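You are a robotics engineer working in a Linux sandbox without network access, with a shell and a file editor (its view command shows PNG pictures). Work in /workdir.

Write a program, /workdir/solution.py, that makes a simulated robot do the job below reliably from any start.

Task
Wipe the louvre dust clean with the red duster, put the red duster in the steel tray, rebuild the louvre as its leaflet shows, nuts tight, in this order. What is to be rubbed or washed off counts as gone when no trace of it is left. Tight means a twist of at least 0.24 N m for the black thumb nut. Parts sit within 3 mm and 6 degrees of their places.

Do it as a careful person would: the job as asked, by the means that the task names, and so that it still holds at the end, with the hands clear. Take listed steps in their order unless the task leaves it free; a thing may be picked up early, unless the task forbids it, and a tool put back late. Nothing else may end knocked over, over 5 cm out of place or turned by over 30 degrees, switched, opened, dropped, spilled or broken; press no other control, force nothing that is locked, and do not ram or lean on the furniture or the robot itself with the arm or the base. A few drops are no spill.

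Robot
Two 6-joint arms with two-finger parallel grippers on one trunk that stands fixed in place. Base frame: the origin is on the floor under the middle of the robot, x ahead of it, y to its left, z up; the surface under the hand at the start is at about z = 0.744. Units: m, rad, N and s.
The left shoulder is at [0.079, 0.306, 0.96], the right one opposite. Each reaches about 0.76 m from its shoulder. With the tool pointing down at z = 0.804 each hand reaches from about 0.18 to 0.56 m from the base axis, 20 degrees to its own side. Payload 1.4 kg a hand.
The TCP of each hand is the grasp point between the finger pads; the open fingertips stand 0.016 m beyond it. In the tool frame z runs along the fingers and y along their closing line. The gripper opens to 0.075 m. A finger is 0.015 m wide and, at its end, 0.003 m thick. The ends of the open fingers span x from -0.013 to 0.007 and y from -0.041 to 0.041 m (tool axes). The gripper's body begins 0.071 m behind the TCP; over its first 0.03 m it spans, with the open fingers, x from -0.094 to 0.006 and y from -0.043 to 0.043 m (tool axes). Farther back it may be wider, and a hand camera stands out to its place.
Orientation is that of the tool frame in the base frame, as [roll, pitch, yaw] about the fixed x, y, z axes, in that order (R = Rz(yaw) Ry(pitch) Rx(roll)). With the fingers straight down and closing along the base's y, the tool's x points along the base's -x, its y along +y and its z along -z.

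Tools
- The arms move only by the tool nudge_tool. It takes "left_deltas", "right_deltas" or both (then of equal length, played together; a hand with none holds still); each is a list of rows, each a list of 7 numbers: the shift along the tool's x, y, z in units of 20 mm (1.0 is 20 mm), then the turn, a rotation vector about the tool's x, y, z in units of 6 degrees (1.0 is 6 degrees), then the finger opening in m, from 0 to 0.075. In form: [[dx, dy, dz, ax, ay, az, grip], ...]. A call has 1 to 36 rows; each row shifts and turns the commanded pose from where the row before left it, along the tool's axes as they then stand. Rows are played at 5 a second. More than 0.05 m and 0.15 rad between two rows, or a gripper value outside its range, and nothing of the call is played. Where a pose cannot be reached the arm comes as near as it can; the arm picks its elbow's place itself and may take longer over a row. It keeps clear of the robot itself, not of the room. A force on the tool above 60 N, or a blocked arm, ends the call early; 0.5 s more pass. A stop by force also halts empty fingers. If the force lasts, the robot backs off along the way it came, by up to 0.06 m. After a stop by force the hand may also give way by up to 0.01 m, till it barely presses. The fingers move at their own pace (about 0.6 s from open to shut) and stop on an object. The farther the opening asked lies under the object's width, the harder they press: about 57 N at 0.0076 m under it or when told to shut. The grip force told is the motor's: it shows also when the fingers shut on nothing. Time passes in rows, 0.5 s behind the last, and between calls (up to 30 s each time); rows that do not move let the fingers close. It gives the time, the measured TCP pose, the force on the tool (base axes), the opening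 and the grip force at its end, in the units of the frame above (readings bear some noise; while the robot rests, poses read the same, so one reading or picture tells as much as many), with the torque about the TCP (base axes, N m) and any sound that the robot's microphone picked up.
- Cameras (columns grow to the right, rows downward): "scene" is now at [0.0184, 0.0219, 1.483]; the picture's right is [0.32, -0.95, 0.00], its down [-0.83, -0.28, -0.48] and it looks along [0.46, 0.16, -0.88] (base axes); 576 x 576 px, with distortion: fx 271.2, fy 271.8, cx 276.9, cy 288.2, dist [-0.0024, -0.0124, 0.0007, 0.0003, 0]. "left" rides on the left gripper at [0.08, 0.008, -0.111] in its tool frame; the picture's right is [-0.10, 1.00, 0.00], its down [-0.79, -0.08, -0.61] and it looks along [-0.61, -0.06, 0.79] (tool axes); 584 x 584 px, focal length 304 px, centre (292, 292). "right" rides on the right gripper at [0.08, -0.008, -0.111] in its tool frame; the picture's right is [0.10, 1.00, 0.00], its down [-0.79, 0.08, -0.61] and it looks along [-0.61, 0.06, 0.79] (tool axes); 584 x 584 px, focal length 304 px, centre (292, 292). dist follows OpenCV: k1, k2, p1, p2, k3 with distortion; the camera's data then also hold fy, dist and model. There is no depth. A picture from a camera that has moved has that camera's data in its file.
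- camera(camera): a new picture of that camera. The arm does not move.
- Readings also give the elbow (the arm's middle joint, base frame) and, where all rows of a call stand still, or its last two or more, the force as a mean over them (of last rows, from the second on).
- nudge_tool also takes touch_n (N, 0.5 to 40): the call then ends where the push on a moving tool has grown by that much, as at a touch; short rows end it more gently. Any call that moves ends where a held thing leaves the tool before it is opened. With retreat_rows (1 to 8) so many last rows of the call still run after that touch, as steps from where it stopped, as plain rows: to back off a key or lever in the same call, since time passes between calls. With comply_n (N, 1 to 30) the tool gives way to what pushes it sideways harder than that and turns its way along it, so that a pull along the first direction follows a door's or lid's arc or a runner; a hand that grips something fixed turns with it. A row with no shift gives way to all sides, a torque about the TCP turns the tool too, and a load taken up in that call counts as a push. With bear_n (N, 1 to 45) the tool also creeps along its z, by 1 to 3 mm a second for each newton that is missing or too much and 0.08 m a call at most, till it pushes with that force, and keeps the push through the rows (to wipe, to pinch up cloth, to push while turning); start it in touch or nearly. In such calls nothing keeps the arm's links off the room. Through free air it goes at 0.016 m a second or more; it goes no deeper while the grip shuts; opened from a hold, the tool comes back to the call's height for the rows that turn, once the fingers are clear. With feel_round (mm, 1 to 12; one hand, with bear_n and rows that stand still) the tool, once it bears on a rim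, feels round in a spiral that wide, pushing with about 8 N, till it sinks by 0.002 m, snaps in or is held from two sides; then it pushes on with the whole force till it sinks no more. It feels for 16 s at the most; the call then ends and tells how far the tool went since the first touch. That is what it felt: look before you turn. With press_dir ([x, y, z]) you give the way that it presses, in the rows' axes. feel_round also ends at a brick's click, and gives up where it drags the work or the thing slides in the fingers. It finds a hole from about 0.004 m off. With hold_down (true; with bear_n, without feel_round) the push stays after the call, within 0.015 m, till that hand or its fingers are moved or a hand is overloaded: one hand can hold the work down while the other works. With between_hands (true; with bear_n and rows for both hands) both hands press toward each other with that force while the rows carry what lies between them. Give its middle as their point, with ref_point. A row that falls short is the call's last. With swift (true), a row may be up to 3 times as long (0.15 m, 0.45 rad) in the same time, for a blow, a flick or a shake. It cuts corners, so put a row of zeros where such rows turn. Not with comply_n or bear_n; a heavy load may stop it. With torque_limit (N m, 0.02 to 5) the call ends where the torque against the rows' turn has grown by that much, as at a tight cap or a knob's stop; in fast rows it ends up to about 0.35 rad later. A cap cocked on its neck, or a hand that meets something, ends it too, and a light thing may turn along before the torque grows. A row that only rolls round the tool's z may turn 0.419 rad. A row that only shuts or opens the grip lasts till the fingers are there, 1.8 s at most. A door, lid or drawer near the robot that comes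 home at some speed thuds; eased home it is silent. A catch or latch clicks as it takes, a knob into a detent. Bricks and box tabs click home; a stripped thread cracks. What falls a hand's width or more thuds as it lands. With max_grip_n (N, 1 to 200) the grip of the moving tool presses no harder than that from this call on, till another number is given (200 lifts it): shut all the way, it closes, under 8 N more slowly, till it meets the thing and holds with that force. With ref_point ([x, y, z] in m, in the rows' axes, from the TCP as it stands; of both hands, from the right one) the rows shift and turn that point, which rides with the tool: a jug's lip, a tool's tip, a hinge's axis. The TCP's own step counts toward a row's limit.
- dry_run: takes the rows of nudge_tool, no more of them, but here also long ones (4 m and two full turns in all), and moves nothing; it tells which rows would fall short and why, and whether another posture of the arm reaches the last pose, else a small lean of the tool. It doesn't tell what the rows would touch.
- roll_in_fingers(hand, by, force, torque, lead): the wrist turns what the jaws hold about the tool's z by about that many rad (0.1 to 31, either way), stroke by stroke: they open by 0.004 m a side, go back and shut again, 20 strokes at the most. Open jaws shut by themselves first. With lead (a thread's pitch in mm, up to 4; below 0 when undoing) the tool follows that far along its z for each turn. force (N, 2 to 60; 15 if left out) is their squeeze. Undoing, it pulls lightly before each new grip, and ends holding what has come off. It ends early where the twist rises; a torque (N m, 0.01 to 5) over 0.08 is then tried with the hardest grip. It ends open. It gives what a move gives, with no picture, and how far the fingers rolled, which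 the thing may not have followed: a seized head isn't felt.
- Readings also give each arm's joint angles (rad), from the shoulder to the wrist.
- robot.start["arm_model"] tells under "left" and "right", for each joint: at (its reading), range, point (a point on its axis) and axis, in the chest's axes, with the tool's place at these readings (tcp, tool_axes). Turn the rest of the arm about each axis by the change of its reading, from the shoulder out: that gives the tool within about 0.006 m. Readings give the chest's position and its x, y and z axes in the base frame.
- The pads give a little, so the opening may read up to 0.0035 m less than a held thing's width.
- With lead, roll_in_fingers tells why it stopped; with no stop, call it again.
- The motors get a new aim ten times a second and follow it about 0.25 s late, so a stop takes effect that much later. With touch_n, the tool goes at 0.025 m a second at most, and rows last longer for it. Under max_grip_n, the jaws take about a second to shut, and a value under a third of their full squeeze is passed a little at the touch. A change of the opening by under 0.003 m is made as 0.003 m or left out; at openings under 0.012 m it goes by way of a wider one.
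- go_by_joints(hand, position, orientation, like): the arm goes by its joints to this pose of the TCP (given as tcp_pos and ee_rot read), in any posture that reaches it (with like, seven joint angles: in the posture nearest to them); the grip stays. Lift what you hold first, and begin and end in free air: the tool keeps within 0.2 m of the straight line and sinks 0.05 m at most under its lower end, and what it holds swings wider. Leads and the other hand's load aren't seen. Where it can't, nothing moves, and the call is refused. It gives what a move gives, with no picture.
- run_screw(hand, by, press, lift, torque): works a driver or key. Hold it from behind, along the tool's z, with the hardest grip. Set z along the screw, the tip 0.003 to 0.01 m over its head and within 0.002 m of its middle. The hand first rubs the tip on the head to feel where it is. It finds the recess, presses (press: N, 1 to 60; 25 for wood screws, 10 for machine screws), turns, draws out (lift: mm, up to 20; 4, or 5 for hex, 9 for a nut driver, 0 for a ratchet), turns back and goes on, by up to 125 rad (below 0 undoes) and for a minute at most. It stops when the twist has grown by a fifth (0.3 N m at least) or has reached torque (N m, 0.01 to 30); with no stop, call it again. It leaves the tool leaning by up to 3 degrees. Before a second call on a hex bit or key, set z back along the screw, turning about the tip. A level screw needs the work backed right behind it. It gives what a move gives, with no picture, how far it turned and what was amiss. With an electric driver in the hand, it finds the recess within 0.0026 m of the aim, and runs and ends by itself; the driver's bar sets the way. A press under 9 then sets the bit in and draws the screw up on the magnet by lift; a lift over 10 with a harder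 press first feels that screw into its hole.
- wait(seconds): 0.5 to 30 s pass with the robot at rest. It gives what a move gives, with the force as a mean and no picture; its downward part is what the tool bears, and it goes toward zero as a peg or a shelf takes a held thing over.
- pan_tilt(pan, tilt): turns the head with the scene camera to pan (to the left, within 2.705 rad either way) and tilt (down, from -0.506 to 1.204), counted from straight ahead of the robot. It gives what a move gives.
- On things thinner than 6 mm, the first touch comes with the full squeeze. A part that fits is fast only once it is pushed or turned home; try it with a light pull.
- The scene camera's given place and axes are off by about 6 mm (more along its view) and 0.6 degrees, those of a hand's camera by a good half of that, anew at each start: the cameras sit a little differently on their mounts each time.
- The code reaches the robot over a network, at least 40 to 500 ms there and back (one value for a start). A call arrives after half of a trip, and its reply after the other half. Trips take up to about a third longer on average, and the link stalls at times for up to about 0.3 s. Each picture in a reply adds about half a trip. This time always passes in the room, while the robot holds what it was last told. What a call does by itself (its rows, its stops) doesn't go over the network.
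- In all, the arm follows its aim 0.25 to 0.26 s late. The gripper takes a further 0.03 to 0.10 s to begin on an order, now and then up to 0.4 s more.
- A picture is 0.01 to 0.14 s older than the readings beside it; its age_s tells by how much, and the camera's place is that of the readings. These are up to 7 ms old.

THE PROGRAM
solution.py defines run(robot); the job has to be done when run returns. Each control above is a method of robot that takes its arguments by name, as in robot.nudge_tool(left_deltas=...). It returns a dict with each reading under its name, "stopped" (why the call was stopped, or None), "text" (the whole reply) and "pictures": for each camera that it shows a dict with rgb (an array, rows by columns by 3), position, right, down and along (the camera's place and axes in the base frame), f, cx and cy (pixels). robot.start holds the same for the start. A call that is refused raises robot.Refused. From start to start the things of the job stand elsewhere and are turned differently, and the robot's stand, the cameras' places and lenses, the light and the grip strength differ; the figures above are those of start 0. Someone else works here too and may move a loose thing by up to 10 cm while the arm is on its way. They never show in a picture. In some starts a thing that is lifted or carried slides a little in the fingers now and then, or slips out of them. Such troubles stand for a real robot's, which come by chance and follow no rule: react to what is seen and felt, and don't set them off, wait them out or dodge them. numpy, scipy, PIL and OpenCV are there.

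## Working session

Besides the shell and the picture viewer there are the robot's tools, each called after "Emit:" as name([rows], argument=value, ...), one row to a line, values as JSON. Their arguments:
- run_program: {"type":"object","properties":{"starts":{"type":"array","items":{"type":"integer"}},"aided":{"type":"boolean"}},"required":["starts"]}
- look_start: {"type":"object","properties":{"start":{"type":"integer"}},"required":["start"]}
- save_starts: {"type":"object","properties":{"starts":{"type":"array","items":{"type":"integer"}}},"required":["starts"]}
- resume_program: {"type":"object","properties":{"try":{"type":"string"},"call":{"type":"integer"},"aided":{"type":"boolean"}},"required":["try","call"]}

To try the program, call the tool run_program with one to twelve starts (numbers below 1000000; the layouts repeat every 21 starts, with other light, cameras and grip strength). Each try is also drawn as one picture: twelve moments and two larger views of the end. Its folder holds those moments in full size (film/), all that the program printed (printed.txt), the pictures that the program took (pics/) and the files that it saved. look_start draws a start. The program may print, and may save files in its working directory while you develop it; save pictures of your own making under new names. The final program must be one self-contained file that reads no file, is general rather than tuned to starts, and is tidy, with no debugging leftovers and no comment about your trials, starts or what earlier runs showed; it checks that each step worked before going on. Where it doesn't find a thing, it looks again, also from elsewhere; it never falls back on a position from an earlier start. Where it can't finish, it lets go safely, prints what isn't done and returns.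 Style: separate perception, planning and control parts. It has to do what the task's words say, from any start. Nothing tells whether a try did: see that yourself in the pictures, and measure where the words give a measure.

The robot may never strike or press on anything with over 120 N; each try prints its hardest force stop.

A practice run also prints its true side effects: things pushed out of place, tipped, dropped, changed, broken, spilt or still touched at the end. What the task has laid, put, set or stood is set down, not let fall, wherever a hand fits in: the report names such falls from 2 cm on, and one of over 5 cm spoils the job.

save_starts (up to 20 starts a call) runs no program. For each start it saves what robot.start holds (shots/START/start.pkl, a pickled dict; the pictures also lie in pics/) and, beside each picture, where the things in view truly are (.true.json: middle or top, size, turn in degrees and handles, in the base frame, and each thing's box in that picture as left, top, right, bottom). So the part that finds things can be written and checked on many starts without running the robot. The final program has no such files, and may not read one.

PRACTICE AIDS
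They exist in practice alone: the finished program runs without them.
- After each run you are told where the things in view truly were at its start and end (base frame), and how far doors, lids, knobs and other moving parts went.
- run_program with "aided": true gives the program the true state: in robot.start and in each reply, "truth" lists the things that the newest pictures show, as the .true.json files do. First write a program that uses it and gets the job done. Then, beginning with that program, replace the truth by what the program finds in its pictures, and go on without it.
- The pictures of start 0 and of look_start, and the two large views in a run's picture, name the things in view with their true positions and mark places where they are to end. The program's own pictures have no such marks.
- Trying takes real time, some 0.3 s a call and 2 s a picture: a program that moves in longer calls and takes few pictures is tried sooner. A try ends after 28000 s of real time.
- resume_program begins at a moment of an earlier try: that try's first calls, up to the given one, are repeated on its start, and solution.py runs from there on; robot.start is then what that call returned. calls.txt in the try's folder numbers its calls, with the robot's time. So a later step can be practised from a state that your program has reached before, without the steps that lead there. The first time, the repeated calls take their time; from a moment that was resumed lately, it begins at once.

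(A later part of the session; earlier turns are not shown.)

```bash
cd /workdir && cat dev/job.py dev/log.py dev/build.py dev/dv.py; cat st sm lg sp | head -120
```

```text
def before(cls,name,fn):
    f=getattr(cls,name)
    def g(self,*a,**k): fn(self,*a,**k);return f(self,*a,**k)
    setattr(cls,name,g)
_LF=[None]
wrap_method(Fit,'__init__',lambda f,r,*a,**k:_LF.__setitem__(0,f))
FT=lambda:f'fit {_LF[0].matched}/{_LF[0].seen}/{_LF[0].total} {(_LF[0].motion*SC).round(1)}'
Trouble.__init__=lambda s,*a:LOG('TROUBLE',*a)
before(Job,'do',lambda j,*a:checkpoint(j,j.robot,j.steps[0][0] if j.steps and a[0]!='finish' else 'finish'))
wrap_method(Workplace,'take_stock',lambda c,r,p,parts,*a:LOG('stock',' '.join(f'{t.part.name.split()[-1]}({t.place[0,3]*1000:.0f},{t.place[1,3]*1000:.0f})' for t in r),[len(c.room.all_of(P)) for P in Job.STOCK]))
before(Fitter,'pick',lambda s,g:LOG('grasp',g.arm.name,round(g.cost,2),TL(g.tool),'->',TL(g.goal@g.hold)))
wrap_method(Arm,'set_fingers',lambda a,r,*x:LOG('fingers',a.opening,a.squeeze))
wrap_method(Arm,'press',lambda a,r,T,**k:LOG(' press',(a.miss(T)*SC).round(1)[3:],a.force[2]))
wrap_method(Arm,'poise',lambda a,r,T,*x:LOG(' poise',(a.miss(T)*SC).round(1)[2:]))
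wrap_method(Fitter,'carry',lambda s,r,h:LOG('held',FT(),TRUE(s.workplace,s.grasp.thing.part.name,place_of(_LF[0].place)),'mine',P6(_LF[0].place@pose([0,0,-s.grasp.thing.part.size[2]/2]))))
wrap_method(Fitter,'swing_onto_far_stud',lambda s,r,*a:LOG('swung',r,FT()))
wrap_method(Fitter,'is_caught',lambda s,r,*a:LOG('caught',r))
_H={}
def _slid(a,r,rep):
    j=_H.get('job');f=j and getattr(j,'fitter',None)
    if not(f and f.grasp and f.grasp.arm is a and f.in_hand is not None): return
    P=f.grasp.thing.part;c=apply(a.tool@f.in_hand,[[0,0,-P.size[2]/2]])[0]
    if _H.get('g') is not f.grasp: _H.update(g=f.grasp,p=None,lost=False)
    if not f.holding and a.opening<P.size[1] and not _H['lost']: LOG('  LOST',P.name,a.opening,(c*1000).round());_H['lost']=True
    ts=sorted([(apply(j.workplace.base,[t['centre']])[0],t) for t in rep.get('truth',[]) if P.name in t['name'] and 'centre' in t],key=lambda x:norm(x[0]-c))[:1]
    if ts and norm(ts[0][0]-c)<0.06 and f.holding:
        p=apply(inv(a.tool),[ts[0][0]-_OFF(j.workplace)])[0];p=apply(inv(f.grasp.hold@pose()) if 0 else f.grasp.hold,[p])[0]
        if _H['p'] is None: _H['p']=p
        elif norm(p-_H['p'])>0.0035: LOG('  SLID',P.name.split()[-1],((p-_H['p'])*1000).round(),'tilt',ts[0][1].get('tilt'),'h',round(c[2]*1000));_H['p']=p
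def _OFF(c):
    TRUE(c,'',0*UP) if not hasattr(c,'Fi') else 0
    return -apply(c.Fi@inv(c.base),[[0,0,0]])[0] if hasattr(c,'Fi') else 0
wrap_method(Arm,'take',_slid)
wrap_method(Fitter,'sits_right',lambda s,r,a,t,*x:LOG('sits',r,TRUE(s.workplace,t.part.name,place_of(t.place))))
wrap_method(Arm,'settle',lambda a,r,T,*x:'VERB' in globals() and LOG('  settle q',((a.q-a.calibration.joints(T))*1000).round(),'aim',((a.aimed_joints-a.calibration.joints(T))*1000).round(),'lag',(a.lag*1000).round()))
before(Fitter,'drag',lambda s,g:LOG('drag',g.arm.name,round(g.cost,2),TL(g.tool),g.way))
_TW=[]
wrap_method(NutDriver,'stroke',lambda s,r,*a:_TW.append('S' if s.arm.stopped else round(float(s.arm.moment[2])*100)))
wrap_method(NutDriver,'tighten',lambda s,r:_TW.append('T%d'%round(s.arm.moment[2]*100)))
def _rd(s,r): LOG('driven',r,s.arm.name,round((s.turning.first-s.turning.last)/DEG),TL(s.turning.tools(0.))[-20:],*_TW);_TW.clear()
wrap_method(NutDriver,'run_down',_rd)
before(Wiper,'take',lambda s,p:LOG('pinch',p.arm.name,round(p.cost,2),TL(p.tool),P6(p.cloth.place)))
wrap_method(Wiper,'wipe',lambda s,r,d:LOG('wiped',TL(s.arm.tool)))
wrap_method(Wiper,'dust_left',lambda s,r:LOG('dust left',r))
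wrap_method(Cloth,'lies_in',lambda s,r,t:LOG('in tray',r,(lambda l:((np.abs(l)<TRAY.size[:2]/2+0.008).all(1).mean().round(2),l.mean(0)*1000))(apply(inv(t.place),s.points)[:,:2])))
def _wrapf(name,after):
    f=globals()[name]
    def g(*a,**k):
        r=f(*a,**k);after(r,*a,**k);return r
    globals()[name]=g
_wrapf('dust_in',lambda r,p:LOG('dust',r[0].mean().round(2),r[1].sum()))
_wrapf('seated_place',lambda r,p,P,g,*a:LOG('  seen',r is not None and (untwist(inv(g)@r)*SC)[[1,5]].round(1)))
_wrapf('route',lambda r,*a:r[1]<0.003 and LOG('ROUTE GAP',round(r[1]*1000,1)))
def run(robot):
    robot=Spy(robot)
    try:
        job=restore(robot) or Job(robot)
        if 'STEPS' in globals(): job.steps=STEPS(job.steps)
        _H['job']=job
        job.run()
        while 'GOON' in globals() and len(job.steps)>1 and job.workplace: LOG('SKIPPED',job.steps.pop(0)[0]);job.run()
        LOG('END t',robot.t,'real',round(_time.time()-_T0),'left',len(job.steps))
    except Exception: LOG(_tb.format_exc());print(_tb.format_exc()[-200:])
    dump(robot)
import pickle as _pk,time as _time,os as _os,traceback as _tb
np.set_printoptions(precision=2,suppress=True,linewidth=200)
SC=np.array([57.3]*3+[1000]*3)
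_LOG=open('log.txt','w');_N=[0];_PICS=[];_T0=_time.time();_CELL=[None]
def LOG(*a): print(f'[{_N[0]}]',*a,file=_LOG,flush=True)
def P6(T): return np.r_[place_of(T)*1000,yaw_of(T)/DEG].round(1)
def TL(T):
    R=T[:3,:3];yaw=np.arctan2(-R[0,1],R[1,1]);return f'{(place_of(T)*1000).round(1)} yaw {yaw/DEG:.1f} tilt {np.arcsin(np.clip(-R[2,0],-1,1))/DEG:.1f} roll {np.arcsin(R[2,1])/DEG:.1f}'
class Spy:
    def __init__(s,robot): s.r=robot;s.start=robot.start;s.Refused=robot.Refused;s.truth={};s.t=0;s.last=robot.start;s.note(robot.start)
    def note(s,r):
        s.t=r.get('t',s.t)
        for t in r.get('truth',[]): s.truth[(t['name'],tuple(np.round(t.get('centre') or t['top'],2)))]=t
    def watch(s,r):
        c=_CELL[0];old=s.__dict__.setdefault('seen',[])
        for t in r.get('truth',[]):
            if not c or t['name'] in('red duster','louvre dust'): continue
            p=apply(c.base,[t.get('centre') or t['top']])[0];same=[o for o in old if o[0]==t['name'] and norm(o[1]-p)<0.013]
            o=min(same,key=lambda o:norm(o[1]-p)) if same else None
            if o is None: old.append([t['name'],p])
            elif norm(o[1]-p)>0.002:
                if p[2]<-0.008 and o[1][2]<-0.008 and not(abs(p[0])<.03 and abs(p[1])<.14 and 'vane' in t['name']): LOG('  MOVED',t['name'].split()[-1],(o[1]*1000).round()[:2],'by',((p-o[1])*1000).round(),t.get('tilt'))
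                o[1]=p
    def __getattr__(s,n):
        f=getattr(s.r,n)
        def g(**k):
            try: r=f(**k)
            except Exception as e: LOG('REFUSED',n,e);raise
            _N[0]+=1;s.note(r);s.watch(r);s.last=r
            if r.get('stopped'): LOG('STOPPED',n,r['stopped'],{a:b for a,b in k.items() if 'deltas' not in a})
            for line in r['text'].split('\n'):
                key=line.split(':')[0]
                if not(key in r and key not in('sound',) or line.startswith(('t:','truth')) or not line.strip()) and n!='camera': LOG('TEXT',line[:300])
            return r
        return g
def wrap_method(cls,name,after):
    f=getattr(cls,name)
    def g(self,*a,**k):
        r=f(self,*a,**k);after(self,r,*a,**k);return r
    setattr(cls,name,g)
def _keep(cell,p,*a,**k):
    name=a[0].name if a and isinstance(a[0],Arm) else 'scene';arm=a[0] if name!='scene' else None
    _PICS.append(dict(n=_N[0],cam=name,camera=p.camera,blind=np.packbits(p.blind>0),shape=p.blind.shape,white=np.median((arm.whites if arm else cell.scene_whites) or [np.ones(3)],0),tool=arm.tool if arm else None,opening=arm.opening if arm else None,things=[(t.part.name,t.place,t.fitted) for t in cell.room.things],fits=[]));p.rec=_PICS[-1];_CELL[0]=cell
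    if arm: LOG('pic',name,TL(arm.tool),'frame',getattr(p,'frame',None),'rest',arm.calibration.rest*SC)
wrap_method(Workplace,'picture',_keep);wrap_method(Workplace,'scene_picture',_keep)
def _fit(f,r,picture,shape,*a,**k):
    if shape is FRAME: picture.frame=(f.matched,f.seen)
    elif hasattr(picture,'rec') and hasattr(shape,'name'): picture.rec['fits'].append((shape.name,f.place,f.matched,f.seen))
wrap_method(Fit,'__init__',_fit)
def dump(robot,**extra):
    c=_CELL[0];_pk.dump(dict(pics=_PICS,truth=list(robot.truth.values()),base=c and c.base,table=c and c.room.table,leaflet=c and [(b.middle,b.half) for b in c.room.leaflet],**extra),open('data.pkl','wb'))
class _Pk(_pk.Pickler):
    def persistent_id(s,o):
        if isinstance(o,Spy): return 'ROBOT'
        if isinstance(o,Grip): return 'GRIPS[%s]'%s.persistent_id(o.part)
        if isinstance(o,(type,Part,Shape)):
            for k,v in globals().items():
                if v is o and (not isinstance(o,type) or o.__module__==Box.__module__): return k
def checkpoint(obj,robot,name=''):
    with open(f'state{_N[0]}.pkl','wb') as f: _Pk(f,2).dump((obj,robot.truth))
    LOG('=== CHECKPOINT',name,'t',robot.t,'real',round(_time.time()-_T0))
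def restore(robot):
    if 'RESUME' not in globals(): return None
    class U(_pk.Unpickler):
        def persistent_load(s,k): return robot if k=='ROBOT' else eval(k)
    obj,robot.truth=U(open(f'/workdir/runs/{RESUME[0]}/state{RESUME[1]}.pkl','rb')).load();_N[0]=RESUME[1];return obj
def TRUE(c,name,near):
    r=c.robot
    if not hasattr(c,'Fi'):
        d=[t for t in r.truth.values() if t['name']=='louvre dust']
        if not d: return ''
        c.Fi=pose([-0.0015,0.001,0])@inv(flat_pose(*d[0]['centre'],-yaw_of(c.base))@pose([-0.135,0,0]))
    ts=sorted([(apply(c.Fi,[t['centre']])[0],t) for t in r.last.get('truth',[]) if name in t['name'] and 'centre' in t],key=lambda x:norm(x[0]-near))[:1]
    return ['true']+[((p*1000).round(1).tolist(),t.get('tilt')) for p,t in ts]
print=lambda *a,_p=print,**k:_p(*a,**k) if k else LOG("PRINT",str(a[0])[:90])
"""build.py [devfile ...]: concatenates src/*.py (and dev files) into solution.py; lib.py always gets src alone."""
import glob,sys
src=''.join(open(f).read() for f in sorted(glob.glob('/workdir/src/*.py')))
open('/workdir/dev/lib.py','w').write(src)
if sys.argv[1:]!=['lib']:
    open('/workdir/solution.py','w').write(src+''.join('\n\n'+(open('/workdir/dev/'+f).read() if f.endswith('.py') else f+'\n') for f in sys.argv[1:]))
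import subprocess,sys,pickle,glob,json,time
subprocess.run([sys.executable,'/workdir/dev/build.py','lib'])
from lib import *
from snaps import sheet,load
np.set_printoptions(precision=2,suppress=True,linewidth=200)
def shot(i):
    s=pickle.load(open(f'/workdir/shots/{i}/start.pkl','rb'));T={}
    for f in glob.glob(f'/workdir/shots/{i}/pics/*.true.json'):
        d=json.load(open(f))
        for t in (d if isinstance(d,list) else d.get('things',d)): T[(t['name'],tuple(t.get('centre') or t['top']))]=t
    s['truth']=list(T.values());return s
def true_frame(truth):
    d=[t for t in truth if t['name']=='louvre dust']
    if not d: return None
    d=d[0];return flat_pose(*d['centre'],wrap((d['yaw']+90)*DEG,np.pi))@pose([-0.135,0,-0.0005])
def dots(img,pic,points,col=(255,0,0),sc=1,r=12):
    for u,v in pic.project(points):
        if abs(u)<2000 and abs(v)<2000: cv2.circle(img,(int(((u+.5)*sc-.5)*16),int(((v+.5)*sc-.5)*16)),r,col,-1,cv2.LINE_AA,4)
    return img
def canvas(pic,sc=1,blind=False):
    o=np.clip(pic.raw,0,255)
    if blind: o=o+(pic.blind[...,None]>0)*np.array([0,0,60])
    return cv2.resize(np.clip(o,0,255).astype(np.uint8),None,fx=sc,fy=sc,interpolation=cv2.INTER_CUBIC)
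def show_fit(img,f,col=(255,0,0),sc=1):
    P=apply(f.pivot,f.points);return dots(img,f.picture,P[f.picture.shows(P)],col,sc)
from PIL import Image
def rawpic(run,n):
    d=json.load(open(f'/workdir/runs/{run}/pics/{n}.json'));d['rgb']=np.array(Image.open(f'/workdir/runs/{run}/pics/{n}.png').convert('RGB'));return d
rd=lambda r,h:pose(r[h+'_tcp_pos'],Rotation.from_euler('xyz',r[h+'_ee_rot']).as_matrix())
def wires(img,pic,lines,col=(255,0,0),sc=1):
    for L in lines: cv2.polylines(img,[(((pic.project(np.array(L))+.5)*sc-.5)*16).astype(np.int32)],False,col,1,cv2.LINE_AA,4)
    return img
def boxlines(b):
    c=b.corners();return [c[[i,j]] for i in range(8) for j in range(i+1,8) if bin(i^j).count('1')==1]
def rundir(run): return glob.glob(f'/workdir/runs/{run}')[0].split('/')[-1]
def data(run):
    d=pickle.load(open(f'/workdir/runs/{rundir(run)}/data.pkl','rb'))
    fs=[f.split('/')[-1][:-4] for f in glob.glob(f'/workdir/runs/{rundir(run)}/pics/*.png')];fs=sorted((f for f in fs if int(f.split('_')[0])),key=lambda f:int(f.split('_')[0]))
    live=[r for r in d['pics'] if r['n']]
    fs=fs[-len(live):]
    for r,f in zip(live,fs): r['file']=f
    d['pics']=[r for r in live if 'file' in r];return d
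def getpic(run,rec):
    p=Picture(rawpic(rundir(run),rec['file']));p.camera=rec['camera'];p.blind=np.unpackbits(rec['blind'])[:np.prod(rec['shape'])].reshape(rec['shape']);p.balance(rec['white']);return p
def label(o,t): cv2.putText(o,str(t),(4,18),0,0.6,(255,255,0),2);return o
def state(run,n):
    import lib
    class U(pickle.Unpickler):
        def persistent_load(s,k): return None if k=='ROBOT' else eval(k,vars(lib))
    return U(open(f'/workdir/runs/{rundir(run)}/state{n}.pkl','rb')).load()[0]
#!/usr/bin/env python
"""st run from to [max]: very compact log"""
import re,sys,glob
A=sys.argv
for run,a,b in zip(A[1::3],A[2::3],A[3::3]):
  o='== '+run
  for l in open(sorted(glob.glob('/workdir/runs/%s*'%run),key=len)[0]+'/log.txt'):
    m=re.match(r'\[(\d+)\] (.*)',l)
    if not m or not int(a)<=int(m[1])<=int(b): continue
    t=re.sub(r' +',' ',m[2]).replace('[ ','[').replace(' ]',']').replace('. ',' ').replace('.]',']').replace(',','').replace("['true' (",'T').replace(')]','').replace('.0 ',' ').replace('.0]',']').replace('-0 ','0 ').strip()
    if t.startswith(('pic','stock','TEXT','STOPPED','SLID','MOVED','PRINT','===')): continue
    if t.startswith('grasp'): t='\n'+m[1]+' '+t.split('->')[0][6:]
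    if t.startswith('held'): t='\n '+m[1]+re.sub(r'held fit( \d+/\d+)/\d+ \[\S+ \S+ \S+ ',r'\1 [',t)
    if t.startswith('press'): t=re.sub(r'press \[(.*)\] .*',r'|\1',t)
    if t.startswith('TROUBLE'): t='!'+t[-22:]
    o+=' '+t
  print(o)
#!/usr/bin/env python
"""sm run-prefix: one line per start with calls per step and anything odd"""
import sys,glob,re
for d in sorted(glob.glob('/workdir/runs/%s*'%sys.argv[1])):
    out=[];last=None
    for l in open(d+'/log.txt'):
        m=re.match(r'\[(\d+)\] (.*)',l)
        if not m: out.append('\n'+l.rstrip()[:150]);continue
        n,t=m.groups();t=re.sub(r' +',' ',t).replace('[ ','[').replace('. ',' ').replace('.]',']')
        if 'CHECKPOINT' in t:
            w=t.split(' t ')[0].split()[2:];out.append(f"{w[-1] if not w[-1].isdigit() else w[-2][0]+w[-1]}@{n}")
        elif re.search('TROUBLE|SLID|LOST|SKIPPED|caught|REFUSED|ROUTE|TEXT|END|Traceback|^drag',t) or 'MOVED' in t and max(abs(float(x)) for x in t.split('by [')[1].split(']')[0].split())>5:
            t=re.sub(r"the (\w+) arm stopped.*held thing left.*","LEFT TOOL",t.replace("TROUBLE ","!")).replace("the ","").replace("does not go into its seat","nogo").replace("is not seen down in its seat","unseen").replace("no hand can get at","nohand").replace("thumb ","").replace("trim ","").replace("fitting ","").replace("and tightening ","")[:60]
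            if t!=last: out.append(f'<{n} {t.strip()}>')
            last=t
    print(d.split('/')[-1],' '.join(out),'\n')
#!/usr/bin/env python
"""lg run from to [pic]: compact log"""
import sys,glob,re
d=sorted(glob.glob('/workdir/runs/%s*'%sys.argv[1]),key=len)[0];a,b=int(sys.argv[2]),int(sys.argv[3]);o=''
for l in open(d+'/log.txt'):
    m=re.match(r'\[(\d+)\] (.*)',l)
    if m and a<=int(m[1])<=b and (len(sys.argv)>4 or not m[2].startswith('pic')):
        t=re.sub(r' +',' ',m[2]).replace('[ ','[').replace(' ]',']').replace('. ',' ').replace('.]',']').replace('=== CHECKPOINT ','== ').replace('.0,',',').replace(',','').replace('-0 ','0 ').replace('np.float64','')
        o+=(' |'+t.replace(' press ','') if t.startswith(' press') else f'\n{m[1]} {t}'[:230])
print(o)
#!/bin/bash
rm -f /workdir/v/a.png; cd /workdir/dev && python sp.py "$@"
```

```bash
cd /workdir && cat src/10_geometry.py src/20_shapes.py
```

```text
"""Wipes the cooler louvre, puts the duster in the tray and rebuilds the louvre as its leaflet shows.

All places are kept in the louvre's own axes: u away from the robot, v to its left and z up from the
top of the frame, with the origin in the middle of the opening. Poses are 4 x 4 matrices.
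"""
import copy
import itertools

import cv2
import numpy as np
from scipy import ndimage
from scipy.spatial.transform import Rotation

# ======================================================================================================
# Geometry
# ======================================================================================================

DEG = np.pi / 180
UP = np.array([0.0, 0.0, 1.0])


def rot(vector):
    vector = np.asarray(vector, float)
    return Rotation.from_rotvec(vector.reshape(-1, 3)).as_matrix().reshape(vector.shape + (3,))


def rot_about(axis, angle):
    return rot(np.multiply.outer(angle, np.eye(3)[axis]))


def rotvec(matrix):
    return Rotation.from_matrix(matrix.reshape(-1, 3, 3)).as_rotvec().reshape(matrix.shape[:-1])


def pose(position=(0, 0, 0), rotation=np.eye(3)):
    position = np.asarray(position, float)
    result = np.zeros(np.broadcast_shapes(position.shape[:-1], rotation.shape[:-2]) + (4, 4))
    result[..., :3, :3], result[..., :3, 3], result[..., 3, 3] = rotation, position, 1
    return result


def flat_pose(u, v, z, yaw=0.0):
    return pose(np.stack(np.broadcast_arrays(u, v, z), -1), rot_about(2, yaw))


def inv(T):
    back = np.swapaxes(T[..., :3, :3], -1, -2)
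    return pose(-(back @ T[..., :3, 3:])[..., 0], back)


def apply(T, points):
    return np.asarray(points, float) @ np.swapaxes(T[..., :3, :3], -1, -2) + T[..., None, :3, 3]


def place_of(T):
    return T[..., :3, 3]


def yaw_of(T):
    return np.arctan2(T[..., 1, 0], T[..., 0, 0])


def shifted(T, shift):
    return pose(shift) @ T


def raised(T, height):
    return shifted(T, np.multiply.outer(height, UP))


def twist(vector):
    """The pose of a small motion given as rotation vector and shift."""
    return pose(vector[..., 3:], rot(vector[..., :3]))


def untwist(T):
    return np.concatenate([rotvec(T[..., :3, :3]), place_of(T)], -1)


def blend(A, B, shares):
    turn = rotvec(A[:3, :3].T @ B[:3, :3])
    return pose(place_of(A) + np.outer(shares, place_of(B) - place_of(A)), A[:3, :3] @ rot(np.outer(shares, turn)))


def grid(*ranges):
    return [axis.ravel() for axis in np.meshgrid(*ranges, indexing="ij")]


def span(limit, step):
    count = int(round(limit / step))
    return np.arange(-count, count + 1) * step


def norm(vectors):
    return np.linalg.norm(vectors, axis=-1)


def wrap(angle, period=2 * np.pi):
    return (angle + period / 2) % period - period / 2


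def tool_axes(yaw, tilt=0.0, roll=0.0):
    """Fingers down and the camera looking along yaw; tilt swings the fingertips that way, roll aside."""
    return rot_about(2, yaw) @ rot_about(0, roll) @ rot_about(1, -np.asarray(tilt)) @ np.diag([-1.0, 1.0, -1.0])


class Kinematics:
    """One arm's joints, in the base frame. Every method takes whole arrays of poses or joint angles."""

    LOW = np.array([-2.583, -1.536, 0.035, -1.536, 0.035, -2.059])
    HIGH = np.array([3.019, 2.059, 3.054, 1.536, 3.107, 2.059])
    ZERO = np.array([0, 0, np.pi / 2, 0, np.pi / 2, 0])
    ZERO_TOOL = np.array([[0.0, 0, 1], [0, 1, 0], [-1, 0, 0]])
    SHOULDER, UPPER, FORE, WRIST = 0.02, 0.264, (0.245, 0.06), 0.074
    TOOL_TO_WRIST = np.array([-0.044, 0, -0.1662])
    MASSES = (0, 1.4, 1.0, 0.45, 0.35, 0.7)
    STRAIGHT_ELBOW = 0.42

    def __init__(self, side):
        self.side = side
        self.root = np.array([0.06, 0.3 * side, 0.96])
        links = [(0, 0, 0), (self.SHOULDER, 0, 0), (0, 0, self.UPPER), (self.FORE[0], 0, self.FORE[1]),
                 (self.WRIST, 0, 0), (0, 0, 0), -self.ZERO_TOOL @ self.TOOL_TO_WRIST]
        self.points = self.root + np.cumsum(links, 0)
        self.axes = np.array([[0, 0, -side], [0, 1, 0], [0, 1, 0], [0, 1, 0], [0, 0, side], [-side, 0, 0]], float)

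    def chain(self, q):
        """The joints' points with the TCP as the last, their axes, and the tool's axes."""
        turn, point = np.eye(3), np.broadcast_to(self.root, q.shape[:-1] + (3,))
        points, axes = [point], []
        for j in range(6):
            turn = turn @ rot((q[..., j, None] - self.ZERO[j]) * self.axes[j])
            axes.append(turn @ self.axes[j])
            points.append(points[-1] + turn @ (self.points[j + 1] - self.points[j]))
        return np.stack(points, -2), np.stack(axes, -2), turn @ self.ZERO_TOOL

    def forward(self, q):
        points, _, axes = self.chain(q)
        return pose(points[..., 6, :], axes)

    def inverse(self, T):
        """Joint angles; beyond reach the elbow reads as if it were bent backward."""
        wrist = place_of(T) + T[..., :3, :3] @ self.TOOL_TO_WRIST - self.root
        swing = np.arctan2(wrist[..., 1], wrist[..., 0])
        R = rot_about(2, -swing) @ T[..., :3, :3] @ self.ZERO_TOOL.T
        pitch = np.arctan2(-R[..., 2, 0], R[..., 0, 0])
        aside = np.arcsin(np.clip(R[..., 1, 0], -1, 1))
        roll = np.arctan2(-R[..., 1, 2], R[..., 1, 1])
        out = norm(wrist[..., :2]) - self.SHOULDER - self.WRIST * np.cos(pitch)
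        up = wrist[..., 2] + self.WRIST * np.sin(pitch)
        a, b, d = self.UPPER, np.hypot(*self.FORE), np.hypot(out, up)
        shoulder = np.arctan2(out, up) - np.arccos(np.clip((a * a + d * d - b * b) / (2 * a * d), -1, 1))
        bend = np.pi - np.arccos(np.clip((a * a + b * b - d * d) / (2 * a * b), -1, 1))
        elbow = bend + np.arctan2(self.FORE[1], self.FORE[0]) - 10 * np.maximum(d - a - b, 0)
        return np.stack([-self.side * swing, shoulder, elbow, pitch - shoulder - elbow + np.pi / 2,
                         np.pi / 2 + self.side * aside, -self.side * roll], -1)

    def slack(self, q):
        """The angle left to the nearest joint limit or to a straight elbow."""
        return np.minimum(np.minimum(q - self.LOW, self.HIGH - q).min(-1), q[..., 2] - self.STRAIGHT_ELBOW)

    def weight_torques(self, q):
        points, axes, tool = self.chain(q)
        middles = (points[..., :-1, :] + points[..., 1:, :]) / 2
        torques = np.zeros(q.shape)
        for j in range(6):
            lever = np.einsum("k,...kj->...j", self.MASSES[j:], middles[..., j:, :] - points[..., j:j + 1, :])
            torques[..., j] = (np.cross(lever, -9.81 * UP) * axes[..., j, :]).sum(-1)
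        return torques


# ======================================================================================================
# Shapes of the parts and of the hand
# ======================================================================================================

MM = 0.001
TABLE = -36 * MM
SLOTS = np.arange(4, -5, -1) * 28 * MM
STUDS = np.array([(87, 148.5), (87, -148.5), (-87, 148.5), (-87, -148.5)]) * MM
STUD_TOP = 20 * MM


def ring_of(corners, z=0.0):
    """The edges round a level face given in mm; counter-clockwise corners have the face inside."""
    points = np.c_[corners, np.full(len(corners), z)] * MM
    return list(zip(points, np.roll(points, -1, 0)))


def rectangle(u0, u1, v0, v1):
    return [(u0, v0), (u1, v0), (u1, v1), (u0, v1)]


def circle(radius, middle=(0, 0), count=24):
    angles = np.arange(count) * 2 * np.pi / count
    return middle + radius * np.c_[np.cos(angles), np.sin(angles)]


def along_edges(edges, step, least=1):
    """Points spread over the edges, and the edges' directions there."""
    points, tangents = [], []
    for a, b in edges:
        count = max(least, int(norm(b - a) / step))
        points.append(a + np.outer(np.arange(1, count + 1) / (count + 1), b - a))
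        tangents.append(np.tile((b - a) / norm(b - a), (count, 1)))
    return np.vstack(points), np.vstack(tangents)


class Box:
    """A block that hangs below the middle of its top face."""

    def __init__(self, place, size):
        self.middle, self.half = place @ pose([0, 0, -size[2] / 2]), np.asarray(size) / 2

    @classmethod
    def between(cls, u0, u1, v0, v1, z0, z1):
        return cls(pose([(u0 + u1) / 2, (v0 + v1) / 2, z1]), (u1 - u0, v1 - v0, z1 - z0))

    @classmethod
    def round_line(cls, a, b, radius):
        along = (a - b) / norm(a - b)
        axes = rot_about(2, np.arctan2(along[1], along[0])) @ rot_about(1, np.arccos(np.clip(along[2], -1, 1)))
        return cls(pose(a + radius * along, axes), (2 * radius, 2 * radius, norm(a - b) + 2 * radius))

    def local(self, points):
        return (points - place_of(self.middle)) @ self.middle[:3, :3]

    def distance(self, points):
        beyond = np.abs(self.local(points)) - self.half
        return norm(np.maximum(beyond, 0)) + np.minimum(beyond.max(-1), 0)

    def hides(self, points, eye):
        start = self.local(eye)
        way = self.local(points) - start + 1e-12
        near, far = (-self.half - start) / way, (self.half - start) / way
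        enters, leaves = np.minimum(near, far).max(-1), np.maximum(near, far).min(-1)
        return (enters < leaves) & (enters < 1) & (leaves > 0)

    def corners(self):
        return apply(self.middle, np.array(list(itertools.product((-1, 1), repeat=3))) * self.half)


class Shape:
    """A thing as the cameras see it: its edges, and the tones in which it stands out inside them."""

    def __init__(self, tones, edges, step, least=1):
        self.tones, self.edges = tones, along_edges(edges, step, least)

    def outline(self, eye):
        return self.edges


class Part:
    """A loose part. Its origin is the middle of its top face and its x runs along it."""

    def __init__(self, name, tones, size, holes=(), creases=False, stand=()):
        self.name, self.tones, self.size, self.creases = name, tones, np.array(size) * MM, creases
        self.stand = np.array(stand) * MM
        self.rim = ring_of(rectangle(-size[0] / 2, size[0] / 2, -size[1] / 2, size[1] / 2))
        self.holes = [np.c_[circle(radius, (middle, 0), 16), np.zeros(16)] * MM for middle, radius in holes]

    def edges(self, eye, creases=False):
        """The block's silhouette, and if asked for, the creases between its top and its long sides."""
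        down = -self.size[2] * UP
        shown = [np.cross(b - a, UP) @ (eye - a) > 0 for a, b in self.rim]
        edges = []
        for i, (a, b) in enumerate(self.rim):
            if (creases and i % 2 == 0) or not shown[i]:
                edges.append((a, b))
            if shown[i]:
                edges.append((a + down, b + down))
            if shown[i] != shown[i - 1]:
                edges.append((a, a + down) if shown[i] else (a + down, a))
        return edges

    def outline(self, eye):
        outlines = [along_edges(self.edges(eye, self.creases), 4 * MM, 6)]
        for hole in self.holes:
            outlines.append((hole, np.cross(hole - hole.mean(0), UP) / norm(hole[0] - hole.mean(0))))
        return tuple(np.vstack(column) for column in zip(*outlines))

    def box(self, place, margin=0.0):
        return Box(raised(place, margin), self.size + 2 * margin)

    def stand_under(self, place):
        """Blocks for the rack that the part stands in; each is given by its x, its top, its length and width."""
        return [Box(place @ pose([x, 0, top]), (length, width, place[2, 3] + top - TABLE)) for x, top, length, width in self.stand]

    def skin(self):
        shares = grid(np.linspace(-0.5, 0.5, int(self.size[0] / 0.015) + 2), (-0.5, 0.5), (0, -1))
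        return np.stack(shares, -1) * self.size


class Nut(Part):
    def outline(self, eye):
        """Where a cylinder's side is seen, its outline follows the lower rim, elsewhere the upper one."""
        radius, height = self.size[0] / 2, self.size[2]
        rim = np.c_[circle(radius, count=48), np.zeros(48)]
        faces_eye = (rim[:, :2] * (eye[:2] - rim[:, :2])).sum(1) > 0
        rim[faces_eye, 2] = -height
        keep = (faces_eye == np.roll(faces_eye, 1)) & (faces_eye == np.roll(faces_eye, -1))
        return rim[keep], np.cross(UP, rim[keep]) / radius


def frame_edges():
    half_opening = [(-85.1, -132), (-5.4, -132), (-5.4, -141.4), (5.4, -141.4), (5.4, -132), (85.1, -132)]
    half_band = [(119, -89.8), (141.1, -105.6), (143.5, -155.3), (154.3, -155.3)]
    edges = ring_of(rectangle(-103, 158, -165, 165))
    edges += ring_of((half_opening + [(-u, -v) for u, v in half_opening])[::-1])
    edges += ring_of((half_band + [(u, -v) for u, v in half_band[::-1]])[::-1])
    sides = np.r_[-132, np.add.outer(SLOTS[::-1] / MM, [-3.56, 3.56]).ravel(), 132].reshape(-1, 2)
    for v0, v1 in sides:
        for tooth, back in ((rectangle(73.7, 82, v0, v1), 1), (rectangle(-82, -73.7, v0, v1), 3)):
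            edges += [edge for i, edge in enumerate(ring_of(tooth, -4.3))
                      if i != back and np.abs(np.array(edge)[:, 1]).min() < 130 * MM]
    return edges


FRAME = Shape(["light"], frame_edges(), 5 * MM, 2)
FRAME_BLOCKS = [Box.between(*np.array(limits) * MM) for limits in (
    (-103, -73.7, -165, 165, -36, 0), (73.7, 158, -165, 165, -36, 0),
    (-103, 158, 132, 165, -36, 0), (-103, 158, -165, -132, -36, 0))]
STUD_BLOCKS = [Box(pose([u, v, STUD_TOP]), (0.006, 0.006, STUD_TOP)) for u, v in STUDS]
FRAME_FEET = [Box(pose([u, v, TABLE + 0.006]), (0.026, 0.018, 0.006)) for u in (-0.057, 0.112) for v in (-0.173, 0.173)]
LEAFLET = Shape(["light"], ring_of(rectangle(0, 303, -215, 215)), 8 * MM)
LEAFLET_LEAN = pose(rotation=rot_about(1, -58 * DEG))
VANE = Part("vane", ["light"], (168, 4, 26), creases=True,
            stand=[(-57, -15, 14, 58), (57, -15, 14, 58), (0, -27, 128, 58)])
BAR = Part("tie bar", ["not green"], (280, 10, 16))
STRIP = Part("trim strip", ["blue"], (326, 29, 6), holes=[(-148.5, 4), (148.5, 4)],
             stand=[(-100, -6, 16, 60), (100, -6, 16, 60), (0, -13, 200, 60)])
NUT = Nut("thumb nut", ["dark"], (23.2, 23.2, 13))
TRAY = Part("tray", [], (170, 140, 22))
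DUSTER = Part("duster", [], (130, 130, 35))


class Hand:
    """The gripper in its tool axes. A finger's y counts from its inner face."""

    FINGER_EDGE = np.array([(-44.5, 1.8, -28.5), (-11.7, -0.1, 8.7), (-1.2, 0.3, 18), (6, 0.5, 15.1),
                            (5.75, 2.7, 15.9), (5.7, 7.55, -10.9), (5.7, 21.3, -43.5)]) * MM
    FINGER_BLOCKS = [np.array([(-12, 0, 9), (-1.2, 0, 18), (6, 0, 16), (6, 3, 16), (-1.2, 3, 18), (-12, 3, 9),
                               (6, 0, -11), (6, 7.6, -11), (-29, 0, -11), (-29, 6, -11)]) * MM,
                     np.array([(6, 0, -11), (6, 7.6, -11), (-29, 0, -11), (-29, 6, -11), (6, 0, -53), (6, 25.5, -53),
                               (-70, 0, -53), (-70, 25.5, -53), (6, 0, -71), (6, 10, -71), (-80, 10, -71)]) * MM]
    BODY = Box.between(-0.094, 0.006, -0.052, 0.052, -0.101, -0.071)
    MOTOR = Box.between(-0.079, -0.009, -0.035, 0.035, -0.20, -0.101)
    CAMERA = Box(pose([0.08, 0, -0.111], rot_about(1, -37.7 * DEG)), (0.044, 0.044, 0.026))
    TIP = 18 * MM
    OPEN = 0.075

    @classmethod
    def fingers(cls, points, opening):
        return [(points + [0, opening / 2, 0]) * [1, side, 1] for side in (-1, 1)]

    @classmethod
    def finger_shape(cls, opening):
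        first, second = cls.fingers(cls.FINGER_EDGE, opening)
        edges = list(zip(first[:-1], first[1:])) + list(zip(second[1:], second[:-1]))
        return Shape(["dark"], edges, 2.5 * MM)

    @classmethod
    def blocks_in_view(cls, opening):
        fingers = [points for block in cls.FINGER_BLOCKS for points in cls.fingers(block, opening)]
        slider = Box.between(-0.06, 0.006, -opening / 2 - 0.026, opening / 2 + 0.026, -0.066, -0.055)
        neck = Box.between(-0.079, -0.009, -0.035, 0.035, -0.15, -0.101)
        return fingers + [box.corners() for box in (slider, cls.BODY, neck)]

    @classmethod
    def skin(cls, opening):
        """Points on the hand's edges, dense at the fingertips."""
        tip, root = cls.FINGER_BLOCKS
        lines = [(tip[a], tip[b]) for a, b in ((0, 8), (5, 9), (2, 6), (3, 7))]
        finger = np.vstack([tip, along_edges(lines, 5 * MM)[0], root[4:],
                            along_edges([(root[a], root[a + 4]) for a in range(4)], 12 * MM)[0]])
        boxes = [apply(box.middle, np.array(list(itertools.product((-1, 0, 1), (-1, 0, 1), (-1, 1)))) * box.half)
                 for box in (cls.BODY, cls.MOTOR, cls.CAMERA)]
        return np.vstack(cls.fingers(finger, opening)), np.vstack(boxes)
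```

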